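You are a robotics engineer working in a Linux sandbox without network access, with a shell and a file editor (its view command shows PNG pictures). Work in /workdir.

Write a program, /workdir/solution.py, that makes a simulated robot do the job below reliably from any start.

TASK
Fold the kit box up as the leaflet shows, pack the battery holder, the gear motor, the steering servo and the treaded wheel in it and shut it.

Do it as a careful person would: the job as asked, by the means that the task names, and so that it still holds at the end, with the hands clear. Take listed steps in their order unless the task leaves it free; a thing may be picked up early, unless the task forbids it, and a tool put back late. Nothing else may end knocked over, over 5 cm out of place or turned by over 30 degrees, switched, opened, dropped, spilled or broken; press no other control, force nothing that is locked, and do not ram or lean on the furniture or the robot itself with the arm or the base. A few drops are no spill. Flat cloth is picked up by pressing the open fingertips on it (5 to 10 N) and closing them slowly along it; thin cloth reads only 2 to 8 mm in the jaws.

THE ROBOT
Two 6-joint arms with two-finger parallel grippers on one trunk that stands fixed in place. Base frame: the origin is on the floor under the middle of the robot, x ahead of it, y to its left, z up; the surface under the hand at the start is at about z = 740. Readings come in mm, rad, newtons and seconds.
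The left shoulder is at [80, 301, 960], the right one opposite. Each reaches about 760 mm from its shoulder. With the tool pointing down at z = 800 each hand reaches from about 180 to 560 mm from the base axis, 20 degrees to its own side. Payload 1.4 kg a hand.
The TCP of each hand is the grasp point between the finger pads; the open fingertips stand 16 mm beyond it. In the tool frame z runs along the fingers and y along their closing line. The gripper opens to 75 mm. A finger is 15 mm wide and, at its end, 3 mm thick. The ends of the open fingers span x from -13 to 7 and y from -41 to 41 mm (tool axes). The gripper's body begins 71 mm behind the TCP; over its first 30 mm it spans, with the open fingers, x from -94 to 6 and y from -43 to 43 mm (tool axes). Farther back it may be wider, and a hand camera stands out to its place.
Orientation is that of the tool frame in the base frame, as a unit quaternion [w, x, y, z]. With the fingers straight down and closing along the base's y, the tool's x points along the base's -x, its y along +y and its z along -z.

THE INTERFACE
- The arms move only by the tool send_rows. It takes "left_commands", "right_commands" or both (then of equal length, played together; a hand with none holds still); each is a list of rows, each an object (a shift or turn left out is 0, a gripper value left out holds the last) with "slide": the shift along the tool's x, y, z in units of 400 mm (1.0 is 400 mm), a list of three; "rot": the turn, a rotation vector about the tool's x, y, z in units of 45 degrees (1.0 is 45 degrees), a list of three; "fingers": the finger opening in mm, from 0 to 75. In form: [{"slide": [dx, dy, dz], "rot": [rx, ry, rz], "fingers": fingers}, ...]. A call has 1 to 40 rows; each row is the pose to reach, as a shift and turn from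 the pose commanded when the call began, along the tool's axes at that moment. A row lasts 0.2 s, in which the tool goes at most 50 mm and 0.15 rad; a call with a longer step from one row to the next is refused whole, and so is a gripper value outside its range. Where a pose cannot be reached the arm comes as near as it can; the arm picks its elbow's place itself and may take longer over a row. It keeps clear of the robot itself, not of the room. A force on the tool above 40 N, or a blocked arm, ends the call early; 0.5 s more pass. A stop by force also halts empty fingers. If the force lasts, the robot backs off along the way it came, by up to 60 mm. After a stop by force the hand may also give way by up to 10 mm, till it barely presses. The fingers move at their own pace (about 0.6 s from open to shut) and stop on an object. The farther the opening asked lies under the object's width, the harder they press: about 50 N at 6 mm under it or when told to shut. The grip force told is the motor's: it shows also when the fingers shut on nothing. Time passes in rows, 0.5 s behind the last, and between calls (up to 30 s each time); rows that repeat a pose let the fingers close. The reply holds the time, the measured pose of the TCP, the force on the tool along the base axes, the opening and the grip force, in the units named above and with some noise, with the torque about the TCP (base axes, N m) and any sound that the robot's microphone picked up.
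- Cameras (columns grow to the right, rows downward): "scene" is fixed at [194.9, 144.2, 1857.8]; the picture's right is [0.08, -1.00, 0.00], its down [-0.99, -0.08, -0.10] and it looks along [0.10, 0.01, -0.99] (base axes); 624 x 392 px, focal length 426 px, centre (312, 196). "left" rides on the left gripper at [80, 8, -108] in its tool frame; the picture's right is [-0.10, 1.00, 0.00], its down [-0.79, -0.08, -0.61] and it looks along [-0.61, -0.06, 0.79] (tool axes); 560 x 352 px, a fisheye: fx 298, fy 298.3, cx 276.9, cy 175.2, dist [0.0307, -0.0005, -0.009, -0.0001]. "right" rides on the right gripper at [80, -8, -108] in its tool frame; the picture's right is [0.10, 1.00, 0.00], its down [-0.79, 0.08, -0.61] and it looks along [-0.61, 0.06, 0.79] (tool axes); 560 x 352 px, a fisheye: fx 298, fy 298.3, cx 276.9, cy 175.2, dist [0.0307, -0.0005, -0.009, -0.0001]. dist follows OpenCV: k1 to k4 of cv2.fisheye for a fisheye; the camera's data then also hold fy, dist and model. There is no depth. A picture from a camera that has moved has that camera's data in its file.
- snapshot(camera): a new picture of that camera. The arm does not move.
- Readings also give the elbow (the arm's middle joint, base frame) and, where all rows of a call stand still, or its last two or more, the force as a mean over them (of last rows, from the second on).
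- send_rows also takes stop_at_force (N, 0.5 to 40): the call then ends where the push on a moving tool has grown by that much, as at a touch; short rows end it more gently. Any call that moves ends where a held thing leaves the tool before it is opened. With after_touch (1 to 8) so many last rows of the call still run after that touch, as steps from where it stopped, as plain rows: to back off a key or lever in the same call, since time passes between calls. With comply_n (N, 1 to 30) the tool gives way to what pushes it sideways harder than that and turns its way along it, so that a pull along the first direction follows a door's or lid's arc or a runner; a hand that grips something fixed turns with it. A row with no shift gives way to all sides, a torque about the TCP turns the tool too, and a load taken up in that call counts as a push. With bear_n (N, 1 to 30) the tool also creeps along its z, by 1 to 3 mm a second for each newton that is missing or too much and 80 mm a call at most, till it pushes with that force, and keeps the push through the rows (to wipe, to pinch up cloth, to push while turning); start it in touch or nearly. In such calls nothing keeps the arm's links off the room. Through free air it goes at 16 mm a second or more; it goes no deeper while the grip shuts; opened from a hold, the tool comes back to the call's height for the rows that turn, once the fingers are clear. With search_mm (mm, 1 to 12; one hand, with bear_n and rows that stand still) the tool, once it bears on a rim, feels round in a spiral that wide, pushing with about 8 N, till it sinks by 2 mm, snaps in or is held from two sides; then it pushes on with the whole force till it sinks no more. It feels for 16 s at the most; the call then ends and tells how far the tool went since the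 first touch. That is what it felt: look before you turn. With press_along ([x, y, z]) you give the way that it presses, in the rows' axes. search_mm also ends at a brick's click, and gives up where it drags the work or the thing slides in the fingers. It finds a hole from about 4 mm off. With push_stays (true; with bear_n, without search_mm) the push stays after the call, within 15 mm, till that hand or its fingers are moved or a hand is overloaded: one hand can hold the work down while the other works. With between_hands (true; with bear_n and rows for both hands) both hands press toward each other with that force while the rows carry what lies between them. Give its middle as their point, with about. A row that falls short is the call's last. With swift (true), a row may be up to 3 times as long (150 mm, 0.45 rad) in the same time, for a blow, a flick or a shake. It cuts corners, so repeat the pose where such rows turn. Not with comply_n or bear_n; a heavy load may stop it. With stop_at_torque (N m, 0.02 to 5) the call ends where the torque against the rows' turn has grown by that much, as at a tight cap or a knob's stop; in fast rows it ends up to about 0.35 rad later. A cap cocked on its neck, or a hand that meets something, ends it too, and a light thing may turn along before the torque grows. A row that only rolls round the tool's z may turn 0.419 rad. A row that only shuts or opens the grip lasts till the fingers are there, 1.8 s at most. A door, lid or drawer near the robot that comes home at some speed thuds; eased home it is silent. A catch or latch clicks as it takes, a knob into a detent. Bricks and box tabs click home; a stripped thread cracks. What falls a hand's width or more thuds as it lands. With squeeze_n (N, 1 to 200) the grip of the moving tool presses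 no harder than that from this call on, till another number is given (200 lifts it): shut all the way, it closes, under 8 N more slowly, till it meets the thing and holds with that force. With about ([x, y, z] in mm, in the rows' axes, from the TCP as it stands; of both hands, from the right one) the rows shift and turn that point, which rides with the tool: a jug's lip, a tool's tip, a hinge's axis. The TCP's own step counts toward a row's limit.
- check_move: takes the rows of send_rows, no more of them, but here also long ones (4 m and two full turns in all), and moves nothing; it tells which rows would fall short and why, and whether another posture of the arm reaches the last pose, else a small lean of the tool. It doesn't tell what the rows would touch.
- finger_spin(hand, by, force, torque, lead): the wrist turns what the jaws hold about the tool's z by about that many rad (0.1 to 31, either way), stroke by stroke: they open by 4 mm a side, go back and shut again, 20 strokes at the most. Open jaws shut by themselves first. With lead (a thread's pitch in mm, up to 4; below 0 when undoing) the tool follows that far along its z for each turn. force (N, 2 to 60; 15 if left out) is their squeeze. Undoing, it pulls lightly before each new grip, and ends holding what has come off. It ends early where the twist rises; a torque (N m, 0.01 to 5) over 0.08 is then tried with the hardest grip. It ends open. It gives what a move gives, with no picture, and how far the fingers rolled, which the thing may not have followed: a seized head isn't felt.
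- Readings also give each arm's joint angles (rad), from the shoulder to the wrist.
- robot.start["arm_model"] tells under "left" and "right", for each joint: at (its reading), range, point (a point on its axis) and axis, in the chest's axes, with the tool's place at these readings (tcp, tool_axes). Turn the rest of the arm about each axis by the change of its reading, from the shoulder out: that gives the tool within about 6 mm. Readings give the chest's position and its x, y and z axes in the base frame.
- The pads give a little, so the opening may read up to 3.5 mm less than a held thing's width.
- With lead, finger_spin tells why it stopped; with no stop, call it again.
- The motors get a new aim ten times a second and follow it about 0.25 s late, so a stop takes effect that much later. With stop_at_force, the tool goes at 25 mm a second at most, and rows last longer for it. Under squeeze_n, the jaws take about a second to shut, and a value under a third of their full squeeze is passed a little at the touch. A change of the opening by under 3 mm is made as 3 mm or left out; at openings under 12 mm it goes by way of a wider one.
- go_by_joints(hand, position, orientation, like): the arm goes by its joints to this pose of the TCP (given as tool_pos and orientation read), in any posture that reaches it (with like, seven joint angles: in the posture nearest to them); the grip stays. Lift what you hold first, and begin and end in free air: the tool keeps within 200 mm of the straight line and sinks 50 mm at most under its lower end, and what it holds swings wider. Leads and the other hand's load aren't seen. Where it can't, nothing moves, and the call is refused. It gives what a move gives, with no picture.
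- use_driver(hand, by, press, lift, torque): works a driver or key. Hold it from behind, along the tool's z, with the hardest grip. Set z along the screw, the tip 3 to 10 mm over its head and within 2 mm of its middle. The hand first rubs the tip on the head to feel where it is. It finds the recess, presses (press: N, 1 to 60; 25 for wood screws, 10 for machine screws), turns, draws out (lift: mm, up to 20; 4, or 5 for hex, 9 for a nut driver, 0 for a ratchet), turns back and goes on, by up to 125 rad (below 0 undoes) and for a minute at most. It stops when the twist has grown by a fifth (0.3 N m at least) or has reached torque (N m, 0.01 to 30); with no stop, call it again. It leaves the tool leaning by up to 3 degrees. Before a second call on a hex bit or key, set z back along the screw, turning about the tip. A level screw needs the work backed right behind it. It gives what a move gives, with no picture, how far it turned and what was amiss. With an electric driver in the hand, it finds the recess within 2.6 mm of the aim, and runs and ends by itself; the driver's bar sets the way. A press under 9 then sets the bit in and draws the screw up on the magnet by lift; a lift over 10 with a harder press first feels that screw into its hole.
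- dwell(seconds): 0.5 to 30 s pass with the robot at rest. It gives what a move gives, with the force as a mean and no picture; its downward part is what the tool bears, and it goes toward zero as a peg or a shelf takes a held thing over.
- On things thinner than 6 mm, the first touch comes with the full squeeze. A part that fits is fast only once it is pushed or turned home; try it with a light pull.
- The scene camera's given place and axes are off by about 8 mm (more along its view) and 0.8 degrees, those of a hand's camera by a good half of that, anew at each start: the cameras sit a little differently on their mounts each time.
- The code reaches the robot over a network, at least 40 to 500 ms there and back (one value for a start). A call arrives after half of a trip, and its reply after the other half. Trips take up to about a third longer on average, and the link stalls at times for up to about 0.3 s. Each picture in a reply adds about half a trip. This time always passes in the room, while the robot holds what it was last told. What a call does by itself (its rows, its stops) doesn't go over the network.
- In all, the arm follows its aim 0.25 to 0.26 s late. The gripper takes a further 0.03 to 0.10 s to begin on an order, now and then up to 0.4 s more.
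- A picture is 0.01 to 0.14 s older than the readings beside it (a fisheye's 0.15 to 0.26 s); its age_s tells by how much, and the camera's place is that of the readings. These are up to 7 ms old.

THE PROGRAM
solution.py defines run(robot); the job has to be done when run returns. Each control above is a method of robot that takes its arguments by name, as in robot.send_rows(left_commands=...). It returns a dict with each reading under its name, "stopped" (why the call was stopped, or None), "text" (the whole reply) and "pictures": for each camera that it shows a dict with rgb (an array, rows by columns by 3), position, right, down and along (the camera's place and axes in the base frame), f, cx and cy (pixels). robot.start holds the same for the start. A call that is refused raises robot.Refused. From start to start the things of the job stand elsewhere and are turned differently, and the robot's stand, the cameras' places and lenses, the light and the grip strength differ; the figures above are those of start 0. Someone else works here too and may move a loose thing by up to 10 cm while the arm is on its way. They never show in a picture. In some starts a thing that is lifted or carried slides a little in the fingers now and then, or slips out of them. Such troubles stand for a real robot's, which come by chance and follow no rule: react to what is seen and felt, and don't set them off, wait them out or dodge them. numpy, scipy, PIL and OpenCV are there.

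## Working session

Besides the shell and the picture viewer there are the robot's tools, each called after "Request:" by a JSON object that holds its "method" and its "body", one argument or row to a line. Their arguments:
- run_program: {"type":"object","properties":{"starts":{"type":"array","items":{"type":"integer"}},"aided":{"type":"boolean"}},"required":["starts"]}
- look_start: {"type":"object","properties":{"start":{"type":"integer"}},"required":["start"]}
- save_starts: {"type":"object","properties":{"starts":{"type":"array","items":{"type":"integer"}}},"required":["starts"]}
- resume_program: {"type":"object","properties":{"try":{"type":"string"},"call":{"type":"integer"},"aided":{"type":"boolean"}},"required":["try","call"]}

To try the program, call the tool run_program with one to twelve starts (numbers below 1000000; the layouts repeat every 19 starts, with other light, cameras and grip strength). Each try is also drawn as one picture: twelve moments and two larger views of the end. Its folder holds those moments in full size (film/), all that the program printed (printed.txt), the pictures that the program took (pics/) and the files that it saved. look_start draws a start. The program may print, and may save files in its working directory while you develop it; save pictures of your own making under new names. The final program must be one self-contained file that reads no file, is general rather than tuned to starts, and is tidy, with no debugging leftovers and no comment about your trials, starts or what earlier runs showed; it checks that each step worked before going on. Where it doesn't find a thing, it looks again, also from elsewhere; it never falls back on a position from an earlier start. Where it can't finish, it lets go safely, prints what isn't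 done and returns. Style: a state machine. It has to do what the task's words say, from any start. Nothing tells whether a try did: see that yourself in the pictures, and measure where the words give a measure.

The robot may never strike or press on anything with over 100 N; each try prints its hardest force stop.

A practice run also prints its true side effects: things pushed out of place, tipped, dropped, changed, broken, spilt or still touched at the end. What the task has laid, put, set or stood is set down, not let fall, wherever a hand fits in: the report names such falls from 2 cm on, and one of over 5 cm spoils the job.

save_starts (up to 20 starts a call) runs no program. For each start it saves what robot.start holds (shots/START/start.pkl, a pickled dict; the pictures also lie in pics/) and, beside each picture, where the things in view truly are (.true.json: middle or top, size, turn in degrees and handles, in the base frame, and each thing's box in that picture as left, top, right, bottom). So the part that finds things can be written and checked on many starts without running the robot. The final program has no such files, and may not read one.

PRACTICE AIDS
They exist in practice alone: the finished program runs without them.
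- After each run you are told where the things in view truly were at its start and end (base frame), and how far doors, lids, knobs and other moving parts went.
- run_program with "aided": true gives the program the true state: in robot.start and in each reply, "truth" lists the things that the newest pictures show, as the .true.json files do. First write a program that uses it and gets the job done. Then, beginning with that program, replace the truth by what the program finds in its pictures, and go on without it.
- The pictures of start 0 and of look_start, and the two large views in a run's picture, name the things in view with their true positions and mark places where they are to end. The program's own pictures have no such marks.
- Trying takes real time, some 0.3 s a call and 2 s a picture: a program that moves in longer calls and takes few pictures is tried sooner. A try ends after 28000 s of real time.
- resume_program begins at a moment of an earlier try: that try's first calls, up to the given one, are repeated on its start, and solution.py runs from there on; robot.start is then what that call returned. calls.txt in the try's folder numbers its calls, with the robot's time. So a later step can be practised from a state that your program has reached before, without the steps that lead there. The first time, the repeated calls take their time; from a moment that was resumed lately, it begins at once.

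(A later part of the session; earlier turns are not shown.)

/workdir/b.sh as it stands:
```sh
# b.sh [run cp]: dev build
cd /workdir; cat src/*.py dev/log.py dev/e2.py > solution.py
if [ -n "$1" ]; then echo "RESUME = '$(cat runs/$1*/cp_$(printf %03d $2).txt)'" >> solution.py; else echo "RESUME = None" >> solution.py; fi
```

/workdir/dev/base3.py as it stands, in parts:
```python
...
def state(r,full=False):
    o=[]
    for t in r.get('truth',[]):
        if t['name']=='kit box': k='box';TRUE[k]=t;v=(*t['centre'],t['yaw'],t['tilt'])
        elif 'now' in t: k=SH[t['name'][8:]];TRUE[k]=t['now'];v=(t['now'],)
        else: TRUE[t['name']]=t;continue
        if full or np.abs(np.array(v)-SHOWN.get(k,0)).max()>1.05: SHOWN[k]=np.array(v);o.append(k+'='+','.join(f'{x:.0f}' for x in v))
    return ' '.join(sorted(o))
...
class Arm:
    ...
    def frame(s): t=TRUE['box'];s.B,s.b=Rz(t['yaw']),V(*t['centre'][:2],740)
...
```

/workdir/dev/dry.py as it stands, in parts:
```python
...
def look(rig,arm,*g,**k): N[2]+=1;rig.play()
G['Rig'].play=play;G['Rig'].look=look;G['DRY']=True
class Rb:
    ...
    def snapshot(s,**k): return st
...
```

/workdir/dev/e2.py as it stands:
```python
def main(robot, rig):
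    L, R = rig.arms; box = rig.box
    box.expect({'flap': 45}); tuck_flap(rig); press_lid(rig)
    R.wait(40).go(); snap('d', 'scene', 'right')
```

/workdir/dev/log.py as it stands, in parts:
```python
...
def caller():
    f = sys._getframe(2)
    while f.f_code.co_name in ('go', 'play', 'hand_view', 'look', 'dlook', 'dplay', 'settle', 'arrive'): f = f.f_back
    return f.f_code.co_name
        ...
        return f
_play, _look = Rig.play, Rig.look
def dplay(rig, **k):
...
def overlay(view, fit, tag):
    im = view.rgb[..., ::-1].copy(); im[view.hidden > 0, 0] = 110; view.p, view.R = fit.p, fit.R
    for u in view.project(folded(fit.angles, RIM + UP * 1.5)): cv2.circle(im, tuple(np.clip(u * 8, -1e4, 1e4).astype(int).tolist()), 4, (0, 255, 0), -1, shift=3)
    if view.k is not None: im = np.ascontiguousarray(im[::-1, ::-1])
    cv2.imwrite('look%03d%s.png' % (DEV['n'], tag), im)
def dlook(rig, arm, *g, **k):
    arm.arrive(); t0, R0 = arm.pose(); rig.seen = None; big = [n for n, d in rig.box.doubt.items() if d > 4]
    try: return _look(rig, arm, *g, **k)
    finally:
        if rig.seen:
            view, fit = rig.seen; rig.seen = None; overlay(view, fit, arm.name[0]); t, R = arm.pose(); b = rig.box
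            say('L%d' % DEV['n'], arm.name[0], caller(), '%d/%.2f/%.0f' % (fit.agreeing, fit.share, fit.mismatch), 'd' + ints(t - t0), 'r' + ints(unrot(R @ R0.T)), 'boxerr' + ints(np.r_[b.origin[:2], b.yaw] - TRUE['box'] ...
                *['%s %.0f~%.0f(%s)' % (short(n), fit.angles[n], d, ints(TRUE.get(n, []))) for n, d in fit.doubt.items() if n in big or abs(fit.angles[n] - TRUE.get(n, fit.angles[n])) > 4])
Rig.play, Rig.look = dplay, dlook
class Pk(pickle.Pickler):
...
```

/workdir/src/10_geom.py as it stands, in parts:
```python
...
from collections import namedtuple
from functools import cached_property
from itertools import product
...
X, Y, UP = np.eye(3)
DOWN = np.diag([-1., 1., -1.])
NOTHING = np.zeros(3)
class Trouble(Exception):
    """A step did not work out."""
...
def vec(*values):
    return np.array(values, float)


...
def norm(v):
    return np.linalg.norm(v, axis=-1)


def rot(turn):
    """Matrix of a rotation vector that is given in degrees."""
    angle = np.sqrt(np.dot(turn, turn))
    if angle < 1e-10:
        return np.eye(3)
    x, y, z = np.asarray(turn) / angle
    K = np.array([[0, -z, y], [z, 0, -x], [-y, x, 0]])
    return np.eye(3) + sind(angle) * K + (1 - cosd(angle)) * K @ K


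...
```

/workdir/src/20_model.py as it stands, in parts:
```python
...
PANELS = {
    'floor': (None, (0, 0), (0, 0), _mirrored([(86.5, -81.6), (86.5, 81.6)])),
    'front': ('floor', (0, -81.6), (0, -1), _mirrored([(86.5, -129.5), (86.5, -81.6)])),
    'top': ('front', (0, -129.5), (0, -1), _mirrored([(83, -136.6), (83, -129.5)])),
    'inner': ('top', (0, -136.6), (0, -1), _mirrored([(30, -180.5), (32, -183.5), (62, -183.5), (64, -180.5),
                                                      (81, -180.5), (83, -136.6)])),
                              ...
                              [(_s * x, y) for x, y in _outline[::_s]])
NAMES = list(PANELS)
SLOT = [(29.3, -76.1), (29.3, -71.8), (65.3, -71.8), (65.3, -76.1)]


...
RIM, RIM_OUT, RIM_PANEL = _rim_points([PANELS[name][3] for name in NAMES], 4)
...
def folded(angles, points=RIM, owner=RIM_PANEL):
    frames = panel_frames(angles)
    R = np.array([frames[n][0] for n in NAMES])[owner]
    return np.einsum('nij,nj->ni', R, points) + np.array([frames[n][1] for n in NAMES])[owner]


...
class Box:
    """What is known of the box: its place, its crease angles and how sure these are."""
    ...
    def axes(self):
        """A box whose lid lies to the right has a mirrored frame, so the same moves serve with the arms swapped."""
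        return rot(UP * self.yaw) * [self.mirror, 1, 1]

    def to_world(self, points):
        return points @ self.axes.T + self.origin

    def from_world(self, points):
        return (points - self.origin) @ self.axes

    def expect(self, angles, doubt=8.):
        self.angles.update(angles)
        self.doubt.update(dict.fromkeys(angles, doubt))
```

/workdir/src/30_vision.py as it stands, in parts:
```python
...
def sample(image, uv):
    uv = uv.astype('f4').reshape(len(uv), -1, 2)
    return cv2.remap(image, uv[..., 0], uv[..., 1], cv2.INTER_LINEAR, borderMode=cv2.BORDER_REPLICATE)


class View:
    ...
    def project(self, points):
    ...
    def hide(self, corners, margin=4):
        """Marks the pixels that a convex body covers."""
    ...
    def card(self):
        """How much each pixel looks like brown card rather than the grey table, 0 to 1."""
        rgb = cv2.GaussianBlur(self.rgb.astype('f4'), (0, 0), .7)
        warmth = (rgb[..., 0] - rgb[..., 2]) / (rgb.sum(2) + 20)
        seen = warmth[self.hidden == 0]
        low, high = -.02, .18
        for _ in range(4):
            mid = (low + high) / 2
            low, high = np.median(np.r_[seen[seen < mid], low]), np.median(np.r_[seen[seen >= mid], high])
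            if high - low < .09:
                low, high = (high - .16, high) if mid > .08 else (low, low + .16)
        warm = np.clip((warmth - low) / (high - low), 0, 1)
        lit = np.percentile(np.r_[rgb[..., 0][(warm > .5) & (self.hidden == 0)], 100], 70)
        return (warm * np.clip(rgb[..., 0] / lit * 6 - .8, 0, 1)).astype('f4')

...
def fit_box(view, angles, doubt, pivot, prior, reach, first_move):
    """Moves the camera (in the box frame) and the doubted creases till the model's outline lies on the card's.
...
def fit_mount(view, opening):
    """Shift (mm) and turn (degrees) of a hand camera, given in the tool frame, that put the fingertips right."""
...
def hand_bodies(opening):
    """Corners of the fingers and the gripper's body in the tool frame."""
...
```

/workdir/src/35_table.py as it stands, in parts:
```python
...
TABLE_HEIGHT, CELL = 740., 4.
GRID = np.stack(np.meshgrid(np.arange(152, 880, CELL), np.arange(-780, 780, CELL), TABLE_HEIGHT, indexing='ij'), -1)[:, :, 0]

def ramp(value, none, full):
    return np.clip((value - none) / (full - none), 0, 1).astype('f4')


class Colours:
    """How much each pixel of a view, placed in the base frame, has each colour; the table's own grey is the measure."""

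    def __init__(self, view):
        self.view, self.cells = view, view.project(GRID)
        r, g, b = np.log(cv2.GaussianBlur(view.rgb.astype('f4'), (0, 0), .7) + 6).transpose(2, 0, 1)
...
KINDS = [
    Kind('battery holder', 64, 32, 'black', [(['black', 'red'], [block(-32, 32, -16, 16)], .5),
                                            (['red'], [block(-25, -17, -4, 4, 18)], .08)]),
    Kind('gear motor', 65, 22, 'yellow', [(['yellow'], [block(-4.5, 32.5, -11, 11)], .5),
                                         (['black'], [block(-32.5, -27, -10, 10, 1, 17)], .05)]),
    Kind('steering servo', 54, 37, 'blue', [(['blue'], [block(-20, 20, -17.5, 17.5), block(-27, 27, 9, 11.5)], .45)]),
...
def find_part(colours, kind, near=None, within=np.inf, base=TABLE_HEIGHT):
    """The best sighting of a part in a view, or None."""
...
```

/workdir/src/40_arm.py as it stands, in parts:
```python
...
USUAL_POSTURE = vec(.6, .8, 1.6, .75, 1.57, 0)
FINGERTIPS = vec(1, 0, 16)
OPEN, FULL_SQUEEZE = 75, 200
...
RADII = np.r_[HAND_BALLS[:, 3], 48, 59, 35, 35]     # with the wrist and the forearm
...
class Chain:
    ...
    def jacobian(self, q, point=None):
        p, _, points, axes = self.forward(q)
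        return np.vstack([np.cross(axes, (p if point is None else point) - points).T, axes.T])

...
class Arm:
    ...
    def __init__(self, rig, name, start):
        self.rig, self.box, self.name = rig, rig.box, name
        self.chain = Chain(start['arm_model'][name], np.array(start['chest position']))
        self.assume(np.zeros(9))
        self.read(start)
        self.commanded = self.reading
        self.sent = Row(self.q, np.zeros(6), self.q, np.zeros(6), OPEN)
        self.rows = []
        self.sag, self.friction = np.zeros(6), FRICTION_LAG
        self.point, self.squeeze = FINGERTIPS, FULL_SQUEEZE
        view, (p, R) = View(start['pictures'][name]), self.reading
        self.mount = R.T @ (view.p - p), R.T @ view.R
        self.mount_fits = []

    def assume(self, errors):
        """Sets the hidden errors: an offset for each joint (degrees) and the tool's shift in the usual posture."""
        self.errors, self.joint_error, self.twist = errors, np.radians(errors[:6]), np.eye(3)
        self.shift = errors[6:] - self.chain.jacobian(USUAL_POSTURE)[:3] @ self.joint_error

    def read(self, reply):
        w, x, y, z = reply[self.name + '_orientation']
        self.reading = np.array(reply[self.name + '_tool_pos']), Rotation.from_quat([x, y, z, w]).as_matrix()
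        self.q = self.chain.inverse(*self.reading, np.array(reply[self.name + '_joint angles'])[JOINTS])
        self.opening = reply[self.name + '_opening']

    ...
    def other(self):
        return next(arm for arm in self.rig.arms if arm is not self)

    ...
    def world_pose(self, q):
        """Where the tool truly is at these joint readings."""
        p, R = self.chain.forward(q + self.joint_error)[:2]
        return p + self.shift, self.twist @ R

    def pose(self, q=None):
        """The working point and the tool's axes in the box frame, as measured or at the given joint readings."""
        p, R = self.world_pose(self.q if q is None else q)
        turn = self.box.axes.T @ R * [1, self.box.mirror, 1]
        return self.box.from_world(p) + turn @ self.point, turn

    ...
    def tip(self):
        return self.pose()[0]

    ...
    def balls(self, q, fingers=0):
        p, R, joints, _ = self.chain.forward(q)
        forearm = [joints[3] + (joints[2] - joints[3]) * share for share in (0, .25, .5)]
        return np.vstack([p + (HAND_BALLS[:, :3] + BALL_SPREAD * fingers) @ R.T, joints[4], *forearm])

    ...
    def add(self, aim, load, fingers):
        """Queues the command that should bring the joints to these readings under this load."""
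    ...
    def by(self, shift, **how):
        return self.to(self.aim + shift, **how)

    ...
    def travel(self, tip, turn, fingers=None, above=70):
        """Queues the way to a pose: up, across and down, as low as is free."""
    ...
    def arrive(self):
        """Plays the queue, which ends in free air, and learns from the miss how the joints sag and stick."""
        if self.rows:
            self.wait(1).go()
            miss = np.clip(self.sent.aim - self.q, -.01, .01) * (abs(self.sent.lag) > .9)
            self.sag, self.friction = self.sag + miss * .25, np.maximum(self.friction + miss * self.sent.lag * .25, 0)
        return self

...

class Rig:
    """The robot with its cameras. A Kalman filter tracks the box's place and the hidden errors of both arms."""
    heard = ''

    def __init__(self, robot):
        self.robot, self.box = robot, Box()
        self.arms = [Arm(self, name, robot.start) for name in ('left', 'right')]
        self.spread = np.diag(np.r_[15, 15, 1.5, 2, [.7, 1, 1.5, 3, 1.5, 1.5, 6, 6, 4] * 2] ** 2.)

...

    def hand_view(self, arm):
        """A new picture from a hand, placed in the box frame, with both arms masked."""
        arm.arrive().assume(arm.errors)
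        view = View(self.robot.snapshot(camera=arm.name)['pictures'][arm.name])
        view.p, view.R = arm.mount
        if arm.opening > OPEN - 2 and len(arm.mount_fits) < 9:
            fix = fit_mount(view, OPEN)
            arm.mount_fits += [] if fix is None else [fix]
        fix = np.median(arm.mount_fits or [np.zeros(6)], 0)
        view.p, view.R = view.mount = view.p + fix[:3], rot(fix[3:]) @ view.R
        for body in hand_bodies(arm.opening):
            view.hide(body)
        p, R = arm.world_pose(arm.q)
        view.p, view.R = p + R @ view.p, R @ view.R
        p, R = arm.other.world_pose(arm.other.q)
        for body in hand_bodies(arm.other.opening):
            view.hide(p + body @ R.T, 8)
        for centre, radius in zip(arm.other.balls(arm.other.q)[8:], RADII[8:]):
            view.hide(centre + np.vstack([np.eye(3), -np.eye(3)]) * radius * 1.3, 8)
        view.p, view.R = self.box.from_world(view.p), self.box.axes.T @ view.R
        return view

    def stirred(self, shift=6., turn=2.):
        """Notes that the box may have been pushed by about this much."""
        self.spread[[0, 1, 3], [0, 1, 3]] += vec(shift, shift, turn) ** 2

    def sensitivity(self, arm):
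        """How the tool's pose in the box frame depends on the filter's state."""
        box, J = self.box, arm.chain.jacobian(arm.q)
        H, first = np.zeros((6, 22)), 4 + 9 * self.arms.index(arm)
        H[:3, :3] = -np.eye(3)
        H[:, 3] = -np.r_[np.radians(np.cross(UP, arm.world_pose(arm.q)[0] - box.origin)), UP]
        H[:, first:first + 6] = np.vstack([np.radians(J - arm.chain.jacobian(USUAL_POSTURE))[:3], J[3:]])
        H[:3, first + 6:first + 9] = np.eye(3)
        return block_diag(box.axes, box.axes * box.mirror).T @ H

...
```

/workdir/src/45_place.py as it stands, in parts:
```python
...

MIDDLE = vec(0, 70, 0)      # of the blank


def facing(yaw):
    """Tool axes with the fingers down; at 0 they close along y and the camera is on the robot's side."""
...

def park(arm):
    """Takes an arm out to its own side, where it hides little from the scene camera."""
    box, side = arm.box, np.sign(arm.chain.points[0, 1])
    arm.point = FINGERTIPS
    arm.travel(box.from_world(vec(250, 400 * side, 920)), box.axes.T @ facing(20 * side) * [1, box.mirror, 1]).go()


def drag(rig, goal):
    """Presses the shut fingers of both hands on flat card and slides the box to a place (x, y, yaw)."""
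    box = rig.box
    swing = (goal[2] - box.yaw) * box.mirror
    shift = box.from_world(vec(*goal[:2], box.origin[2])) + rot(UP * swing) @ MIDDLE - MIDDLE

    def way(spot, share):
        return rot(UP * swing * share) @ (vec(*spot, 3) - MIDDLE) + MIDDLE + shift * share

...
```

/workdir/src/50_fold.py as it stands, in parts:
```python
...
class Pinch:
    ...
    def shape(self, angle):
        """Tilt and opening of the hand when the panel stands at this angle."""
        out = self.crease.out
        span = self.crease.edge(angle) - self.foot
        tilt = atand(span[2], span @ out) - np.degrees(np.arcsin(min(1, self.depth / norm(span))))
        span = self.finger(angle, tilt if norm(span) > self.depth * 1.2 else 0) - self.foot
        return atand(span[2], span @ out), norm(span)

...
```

```bash
cd /workdir && cp -r src src_old1 && python3 - <<'E'
import re
def sub(f,a,b):
    s=open(f).read(); assert s.count(a)==1,(f,a,s.count(a)); open(f,'w').write(s.replace(a,b))
g='src/10_geom.py'
sub(g,'from functools','from copy import copy, deepcopy\nfrom functools')
sub(g,'def rot(turn):','''def ramp(value, none, full):
    return np.clip((value - none) / (full - none), 0, 1).astype('f4')


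def wrap(angle, period=360):
    return (angle + period / 2) % period - period / 2


def rot(turn):''')
m='src/20_model.py'
sub(m,'''    def expect(self''','''    def pose_from_world(self, point, turn):
        return self.from_world(point), self.axes.T @ turn * [1, self.mirror, 1]

    def moved(self, place):
        """The same box at another place (x, y, yaw)."""
        box = copy(self)
        box.origin, box.yaw = vec(*place[:2], self.origin[2]), place[2]
        return box

    @property
    def place(self):
        return vec(*self.origin[:2], self.yaw)

    @property
    def rim(self):
        """Points along the edges of all panels, in the base frame."""
        return self.to_world(folded(self.angles))

    def expect(self''')
v='src/30_vision.py'
sub(v,'''        warmth = (rgb[..., 0] - rgb[..., 2]) / (rgb.sum(2) + 20)
''','''        warmth = (rgb[..., 0] - rgb[..., 2]) / (rgb.sum(2) + 20)
        warmth *= ramp((rgb[..., 0] + 6) * (rgb[..., 2] + 6) / (rgb[..., 1] + 6) ** 2, 1.35, 1.15)
''')
sub(v,'''rather than the grey table, 0''','''rather than the grey table or the red floor, 0''')
t='src/35_table.py'
sub(t,'''def ramp(value, none, full):
    return np.clip((value - none) / (full - none), 0, 1).astype('f4')
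''','''def cells(points):
    """Columns and rows of the grid under points of the base frame."""
    return (points[..., 1::-1] - GRID[0, 0, 1::-1]) / CELL


def silhouette(rim, shape):
    """The cells that the box's panels cover, given the columns and rows of their rims."""
    mask = np.zeros(shape, 'u1')
    for i in range(len(NAMES)):
        cv2.fillPoly(mask, [(rim[RIM_PANEL == i] * 8).round().astype('i4')], 1, shift=3)
    return mask


def search_box(box, card, camera, yaws):
    """The place at which the box best matches a map that holds 1 for card, -1 for other things and 0 for the unseen."""
    middle, matches = box.to_world(MIDDLE), []
    rim = box.rim
    rim = camera + (rim - camera) * (camera[2] - TABLE_HEIGHT) / np.maximum(camera[2] - rim[:, 2:], 40) - middle
    for yaw in yaws:
        shadow = rim + (box.rim - middle) @ (rot(UP * (yaw - box.yaw)).T - np.eye(3))
        mask = silhouette(shadow[:, 1::-1] / CELL + 90, (181, 181))
        score = cv2.filter2D(card, -1, 2. * mask - cv2.dilate(mask, np.ones((21, 21))), borderType=cv2.BORDER_CONSTANT)
        at = GRID.reshape(-1, 3)[score.argmax()] - rot(UP * yaw) @ MIDDLE
        matches.append((score.max(), *at[:2], yaw))
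    return np.array(max(matches)[1:])


class Table:
    """Where the table top is free. What lies between it and the robot is a void, all else an obstacle."""
    LEAFLET_LEAN = .45

    def __init__(self, free):
        labels = cv2.connectedComponents(cv2.morphologyEx(free.astype('u1'), cv2.MORPH_CLOSE, np.ones((9, 9))))[1]
        free = labels == np.bincount(labels.ravel())[1:].argmax() + 1
        void = ~np.maximum.accumulate(free) & free.any(0)
        self.maps = [cv2.distanceTransform(mask.astype('u1'), cv2.DIST_L2, 5).clip(0, 200) * CELL for mask in (free, free | void)]

    def support(self, points):
        """How far the free top reaches round each point."""
        return sample(self.maps[0], cells(points)).ravel()

    def room(self, points):
        """How far each point is from the leaflet, the walls and other things."""
        return sample(self.maps[1], cells(points - X * self.LEAFLET_LEAN * (points[:, 2:] - TABLE_HEIGHT))).ravel()
''')
sub('src/45_place.py','MIDDLE = vec(0, 70, 0)      # of the blank\n\n\n','')
sub(m,'NAMES = list(PANELS)\n','NAMES = list(PANELS)\nMIDDLE = vec(0, 70, 0)      # of the blank\n')
a='src/40_arm.py'
s=open(a).read()
i=s.index('    def hand_view(self, arm):');j=s.index('    def stirred(')
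s=s[:i]+s[j:]
s=s.replace('class Rig:','''class HandView(View):
    """A new picture from a hand, with both arms masked."""

    def __init__(self, arm):
        arm.arrive().assume(arm.errors)
        super().__init__(arm.rig.robot.snapshot(camera=arm.name)['pictures'][arm.name])
        self.arm, self.q, (self.p, self.R), other = arm, arm.q, arm.mount, arm.other
        if arm.opening > OPEN - 2 and len(arm.mount_fits) < 9:
            fix = fit_mount(self, OPEN)
            arm.mount_fits += [] if fix is None else [fix]
        for body in hand_bodies(arm.opening):
            self.from_tool(NOTHING, np.eye(3)).hide(body)
        self.in_world()
        p, R = other.world_pose(other.q)
        for body in hand_bodies(other.opening):
            self.hide(p + body @ R.T, 8)
        for centre, radius in zip(other.balls(other.q)[8:], RADII[8:]):
            self.hide(centre + np.vstack([np.eye(3), -np.eye(3)]) * radius * 1.3, 8)

    @property
    def mount(self):
        fix = np.median(self.arm.mount_fits or [np.zeros(6)], 0)
        return self.arm.mount[0] + fix[:3], rot(fix[3:]) @ self.arm.mount[1]

    def from_tool(self, p, R):
        self.p, self.R = p + R @ self.mount[0], R @ self.mount[1]
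        return self

    def in_world(self):
        return self.from_tool(*self.arm.world_pose(self.q))

    def in_box(self):
        box, (p, R) = self.arm.box, self.arm.world_pose(self.q)
        return self.from_tool(box.from_world(p), box.axes.T @ R)

    def vote(self, likeness):
        """A likeness between 0 and 1 for each pixel, as a vote between -1 and 1 for each cell of the table."""
        return sample((2 * likeness - 1) * (1 - self.hidden), self.in_world().project(GRID))


class Rig:''')
s=s.replace('''        self.robot, self.box = robot, Box()
''','''        self.robot, self.box, self.table = robot, Box(), Table(np.ones(GRID.shape[:2]))
        self.parts, self.packed = {}, {}
''')
i=s.index('    def sensitivity(')
s=s[:i]+'''    def sensitivity(self, view):
        """How the pose of a view's hand in the box frame depends on the filter's state."""
        box, arm = self.box, view.arm
        H, first, J = np.zeros((6, 22)), 4 + 9 * self.arms.index(arm), arm.chain.jacobian(view.q)
        H[:3, :3] = -np.eye(3)
        H[:, 3] = -np.r_[np.radians(np.cross(UP, arm.world_pose(view.q)[0] - box.origin)), UP]
        H[:, first:first + 6] = np.vstack([np.radians(J - arm.chain.jacobian(USUAL_POSTURE))[:3], J[3:]])
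        H[:3, first + 6:first + 9] = np.eye(3)
        return block_diag(box.axes, box.axes * box.mirror).T @ H

    def prior(self, view):
        H = self.sensitivity(view)
        return H @ self.spread @ H.T + np.diag(np.repeat([2., .6], 3) ** 2)

    def fit(self, view, place, guesses):
        """The best fit that begins with the box at this place."""
        box, tool = self.box, view.arm.world_pose(view.q)[0]
        pivot = box.from_world(tool)
        move = np.r_[box.moved(place).from_world(tool) - pivot, UP * (box.yaw - place[2]) * box.mirror]
        fits = [fit_box(view.in_box(), {**box.angles, **guess}, box.doubt, pivot, self.prior(view), 24, move)
                for guess in ({}, *guesses)]
        return min(fits, key=lambda f: f.mismatch)

    def learn(self, view, *guesses):
        """Measures the box in a view, also if it has been moved. Guesses are other crease angles that it may have."""
        box, arm, spread = self.box, view.arm, self.spread.copy()
        fit = self.fit(view, box.place, guesses)
        card = view.vote(view.card) * (self.table.maps[0] > 0)
        place = search_box(box, card, view.p, box.yaw + np.arange(-45, 46, 5))
        self.stirred(norm((place - box.place)[:2]), abs(place[2] - box.yaw))
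        moved = self.fit(view, place, guesses)
        if moved.mismatch < .7 * fit.mismatch - 500 and moved.agreeing > fit.agreeing:
            fit = moved
        else:
            self.spread = spread
        self.seen = view, fit
        if fit.share < .5 or fit.agreeing < 25:
            raise Trouble('the box does not look as it should')
        box.angles, box.doubt, prior = fit.angles, fit.doubt, self.prior(view)
        gain = self.spread @ self.sensitivity(view).T @ np.linalg.inv(prior)
        change, self.spread = gain @ fit.move, self.spread - gain @ (prior - fit.spread) @ gain.T
        box.origin, box.yaw = box.origin + change[:3], box.yaw + change[3]
        for each, errors in zip(self.arms, change[4:].reshape(2, 9)):
            each.assume(each.errors + errors)
        (p, R), seen = arm.world_pose(view.q), box.axes @ fit.R @ view.mount[1].T
        arm.shift, arm.twist = arm.shift + box.to_world(fit.p) - seen @ view.mount[0] - p, seen @ R.T
        return view

    def look(self, arm, *guesses):
        return self.learn(HandView(arm), *guesses)


'''
s=s.replace('''        self.assume(np.zeros(9))
''','''        self.side = np.sign(self.chain.points[0, 1])
        self.assume(np.zeros(9))
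''')
open(a,'w').write(s)
p='src/45_place.py'
s=open(p).read();i=s.index('def park(');j=s.index('def drag(');open(p,'w').write(s[:i]+s[j:])
open('src/44_survey.py','w').write('''# ---------------------------------------------------------------- surveying

# Where a hand looks from: ahead, out to its own side, turned outward by, tilted up by. The first is its place of rest.
LOOKOUTS = [(250, 320, 15, 0), (310, 320, 20, 25), (310, 130, -10, 25), (250, 130, -10, 0)]


def look_out(arm, x, y, yaw, tilt, height=230):
    arm.point = FINGERTIPS
    turn = rot(UP * yaw * arm.side) @ rot(Y * -tilt) @ DOWN
    return arm.travel(*arm.box.pose_from_world(vec(x, y * arm.side, TABLE_HEIGHT + height), turn), fingers=OPEN).arrive()


def park(arm):
    look_out(arm, *LOOKOUTS[0])


def poll(views, likenesses):
    """The mean vote of several views on each cell; near and steep views count the most."""
    weights = [norm(GRID - view.in_world().p) ** -4 * (sample(view.hidden, view.project(GRID)) == 0) for view in views]
    votes = [view.vote(likeness) for view, likeness in zip(views, likenesses)]
    return (np.sum(np.multiply(weights, votes), 0) / (np.sum(weights, 0) + 1e-14)).astype('f4')


def survey(rig, swing=0):
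    """Looks over the table with both hands, from poses that are turned and raised by swing."""
    views = []
    for arm in sorted(rig.arms, key=lambda arm: -arm.tip[2]):
        park(arm)
    for arm in rig.arms:
        views += [HandView(look_out(arm, x, y, yaw + swing, tilt, 230 + swing)) for x, y, yaw, tilt in LOOKOUTS[::-1]]
    DEV['views'] = views
    take_stock(rig, views)


def take_stock(rig, views):
    """Finds the box, the parts that are not packed yet and the free part of the table."""
    box, colours = rig.box, [Colours(view.in_world()) for view in views]
    card = poll(views, [c.maps['card'] for c in colours])
    *box.origin[:2], box.yaw = search_box(box, card, np.mean([view.p for view in views], 0), np.arange(-90, 270, 5))
    box.mirror = 1 if box.yaw < 90 else -1
    rig.stirred(25, 5)
    shown = [(sample(view.hidden, view.project(box.rim)) == 0).mean() for view in views]
    fitted = set()
    for i in np.argsort(shown)[::-1]:
        if shown[i] > .3:
            with suppress(Trouble):
                fitted.add(rig.learn(views[i]).arm)
                views[i].arm.assume(views[i].arm.errors)
    if len(fitted) < 2:
        raise Trouble('the box is not to be seen')
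    colours = [Colours(view.in_world()) for view in views]
    free = silhouette(cells(box.rim), card.shape) | (poll(views, [c.maps['table'] for c in colours]) > 0)
    for kind in KINDS:
        found = [(part.score - norm(part.at - c.view.p) / 1500, part) for c in colours if (part := find_part(c, kind))]
        if found and kind.name not in rig.packed:
            part = rig.parts[kind.name] = max(found, key=lambda pair: pair[0])[1]
            free |= norm(GRID - part.at) < 45
    rig.table = Table(free)


''')
sub(g,'from copy','from contextlib import suppress\nfrom copy')
l='dev/log.py'
sub(l,"_play, _look = Rig.play, Rig.look","_play, _look = Rig.play, Rig.learn")
sub(l,"def dlook(rig, arm, *g, **k):\n    arm.arrive(); t0, R0 = arm.pose();","def dlook(rig, view, *g, **k):\n    arm = view.arm; t0, R0 = arm.pose(view.q); DEV['look'] += 1;")
sub(l,"return _look(rig, arm, *g, **k)","return _look(rig, view, *g, **k)")
sub(l,"overlay(view, fit, arm.name[0]); t, R = arm.pose();","overlay(view, fit, arm.name[0] + (str(DEV['look']) if caller() == 'take_stock' else '')); t, R = arm.pose(view.q);")
sub(l,"Rig.play, Rig.look = dplay","Rig.play, Rig.learn = dplay")
sub(l,"'hand_view', 'look'","'__init__', 'look'")
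open('dev/e2.py','w').write('''def main(robot, rig):
    global take_stock
    rig = Rig(robot); take_stock = lambda *a: None
    survey(rig)
    f = open('survey.pkl', 'wb'); Pk(f).dump((rig, DEV['views'], dict(TRUE))); f.close()
''')
E
sed -i "s/^G\['Rig'\].play=play;G\['Rig'\].look=look;/G['Rig'].play=play;G['Rig'].look=look;G['Rig'].learn=look;/" dev/dry.py; sh b.sh; for s in 0 1 2 5 10 17; do python3 dev/dry.py $s; done
```

```text
dry ok calls,rows,looks [10, 81, 0]
dry ok calls,rows,looks [10, 82, 0]
dry ok calls,rows,looks [10, 74, 0]
dry ok calls,rows,looks [10, 82, 0]
dry ok calls,rows,looks [10, 82, 0]
dry ok calls,rows,looks [10, 81, 0]
```

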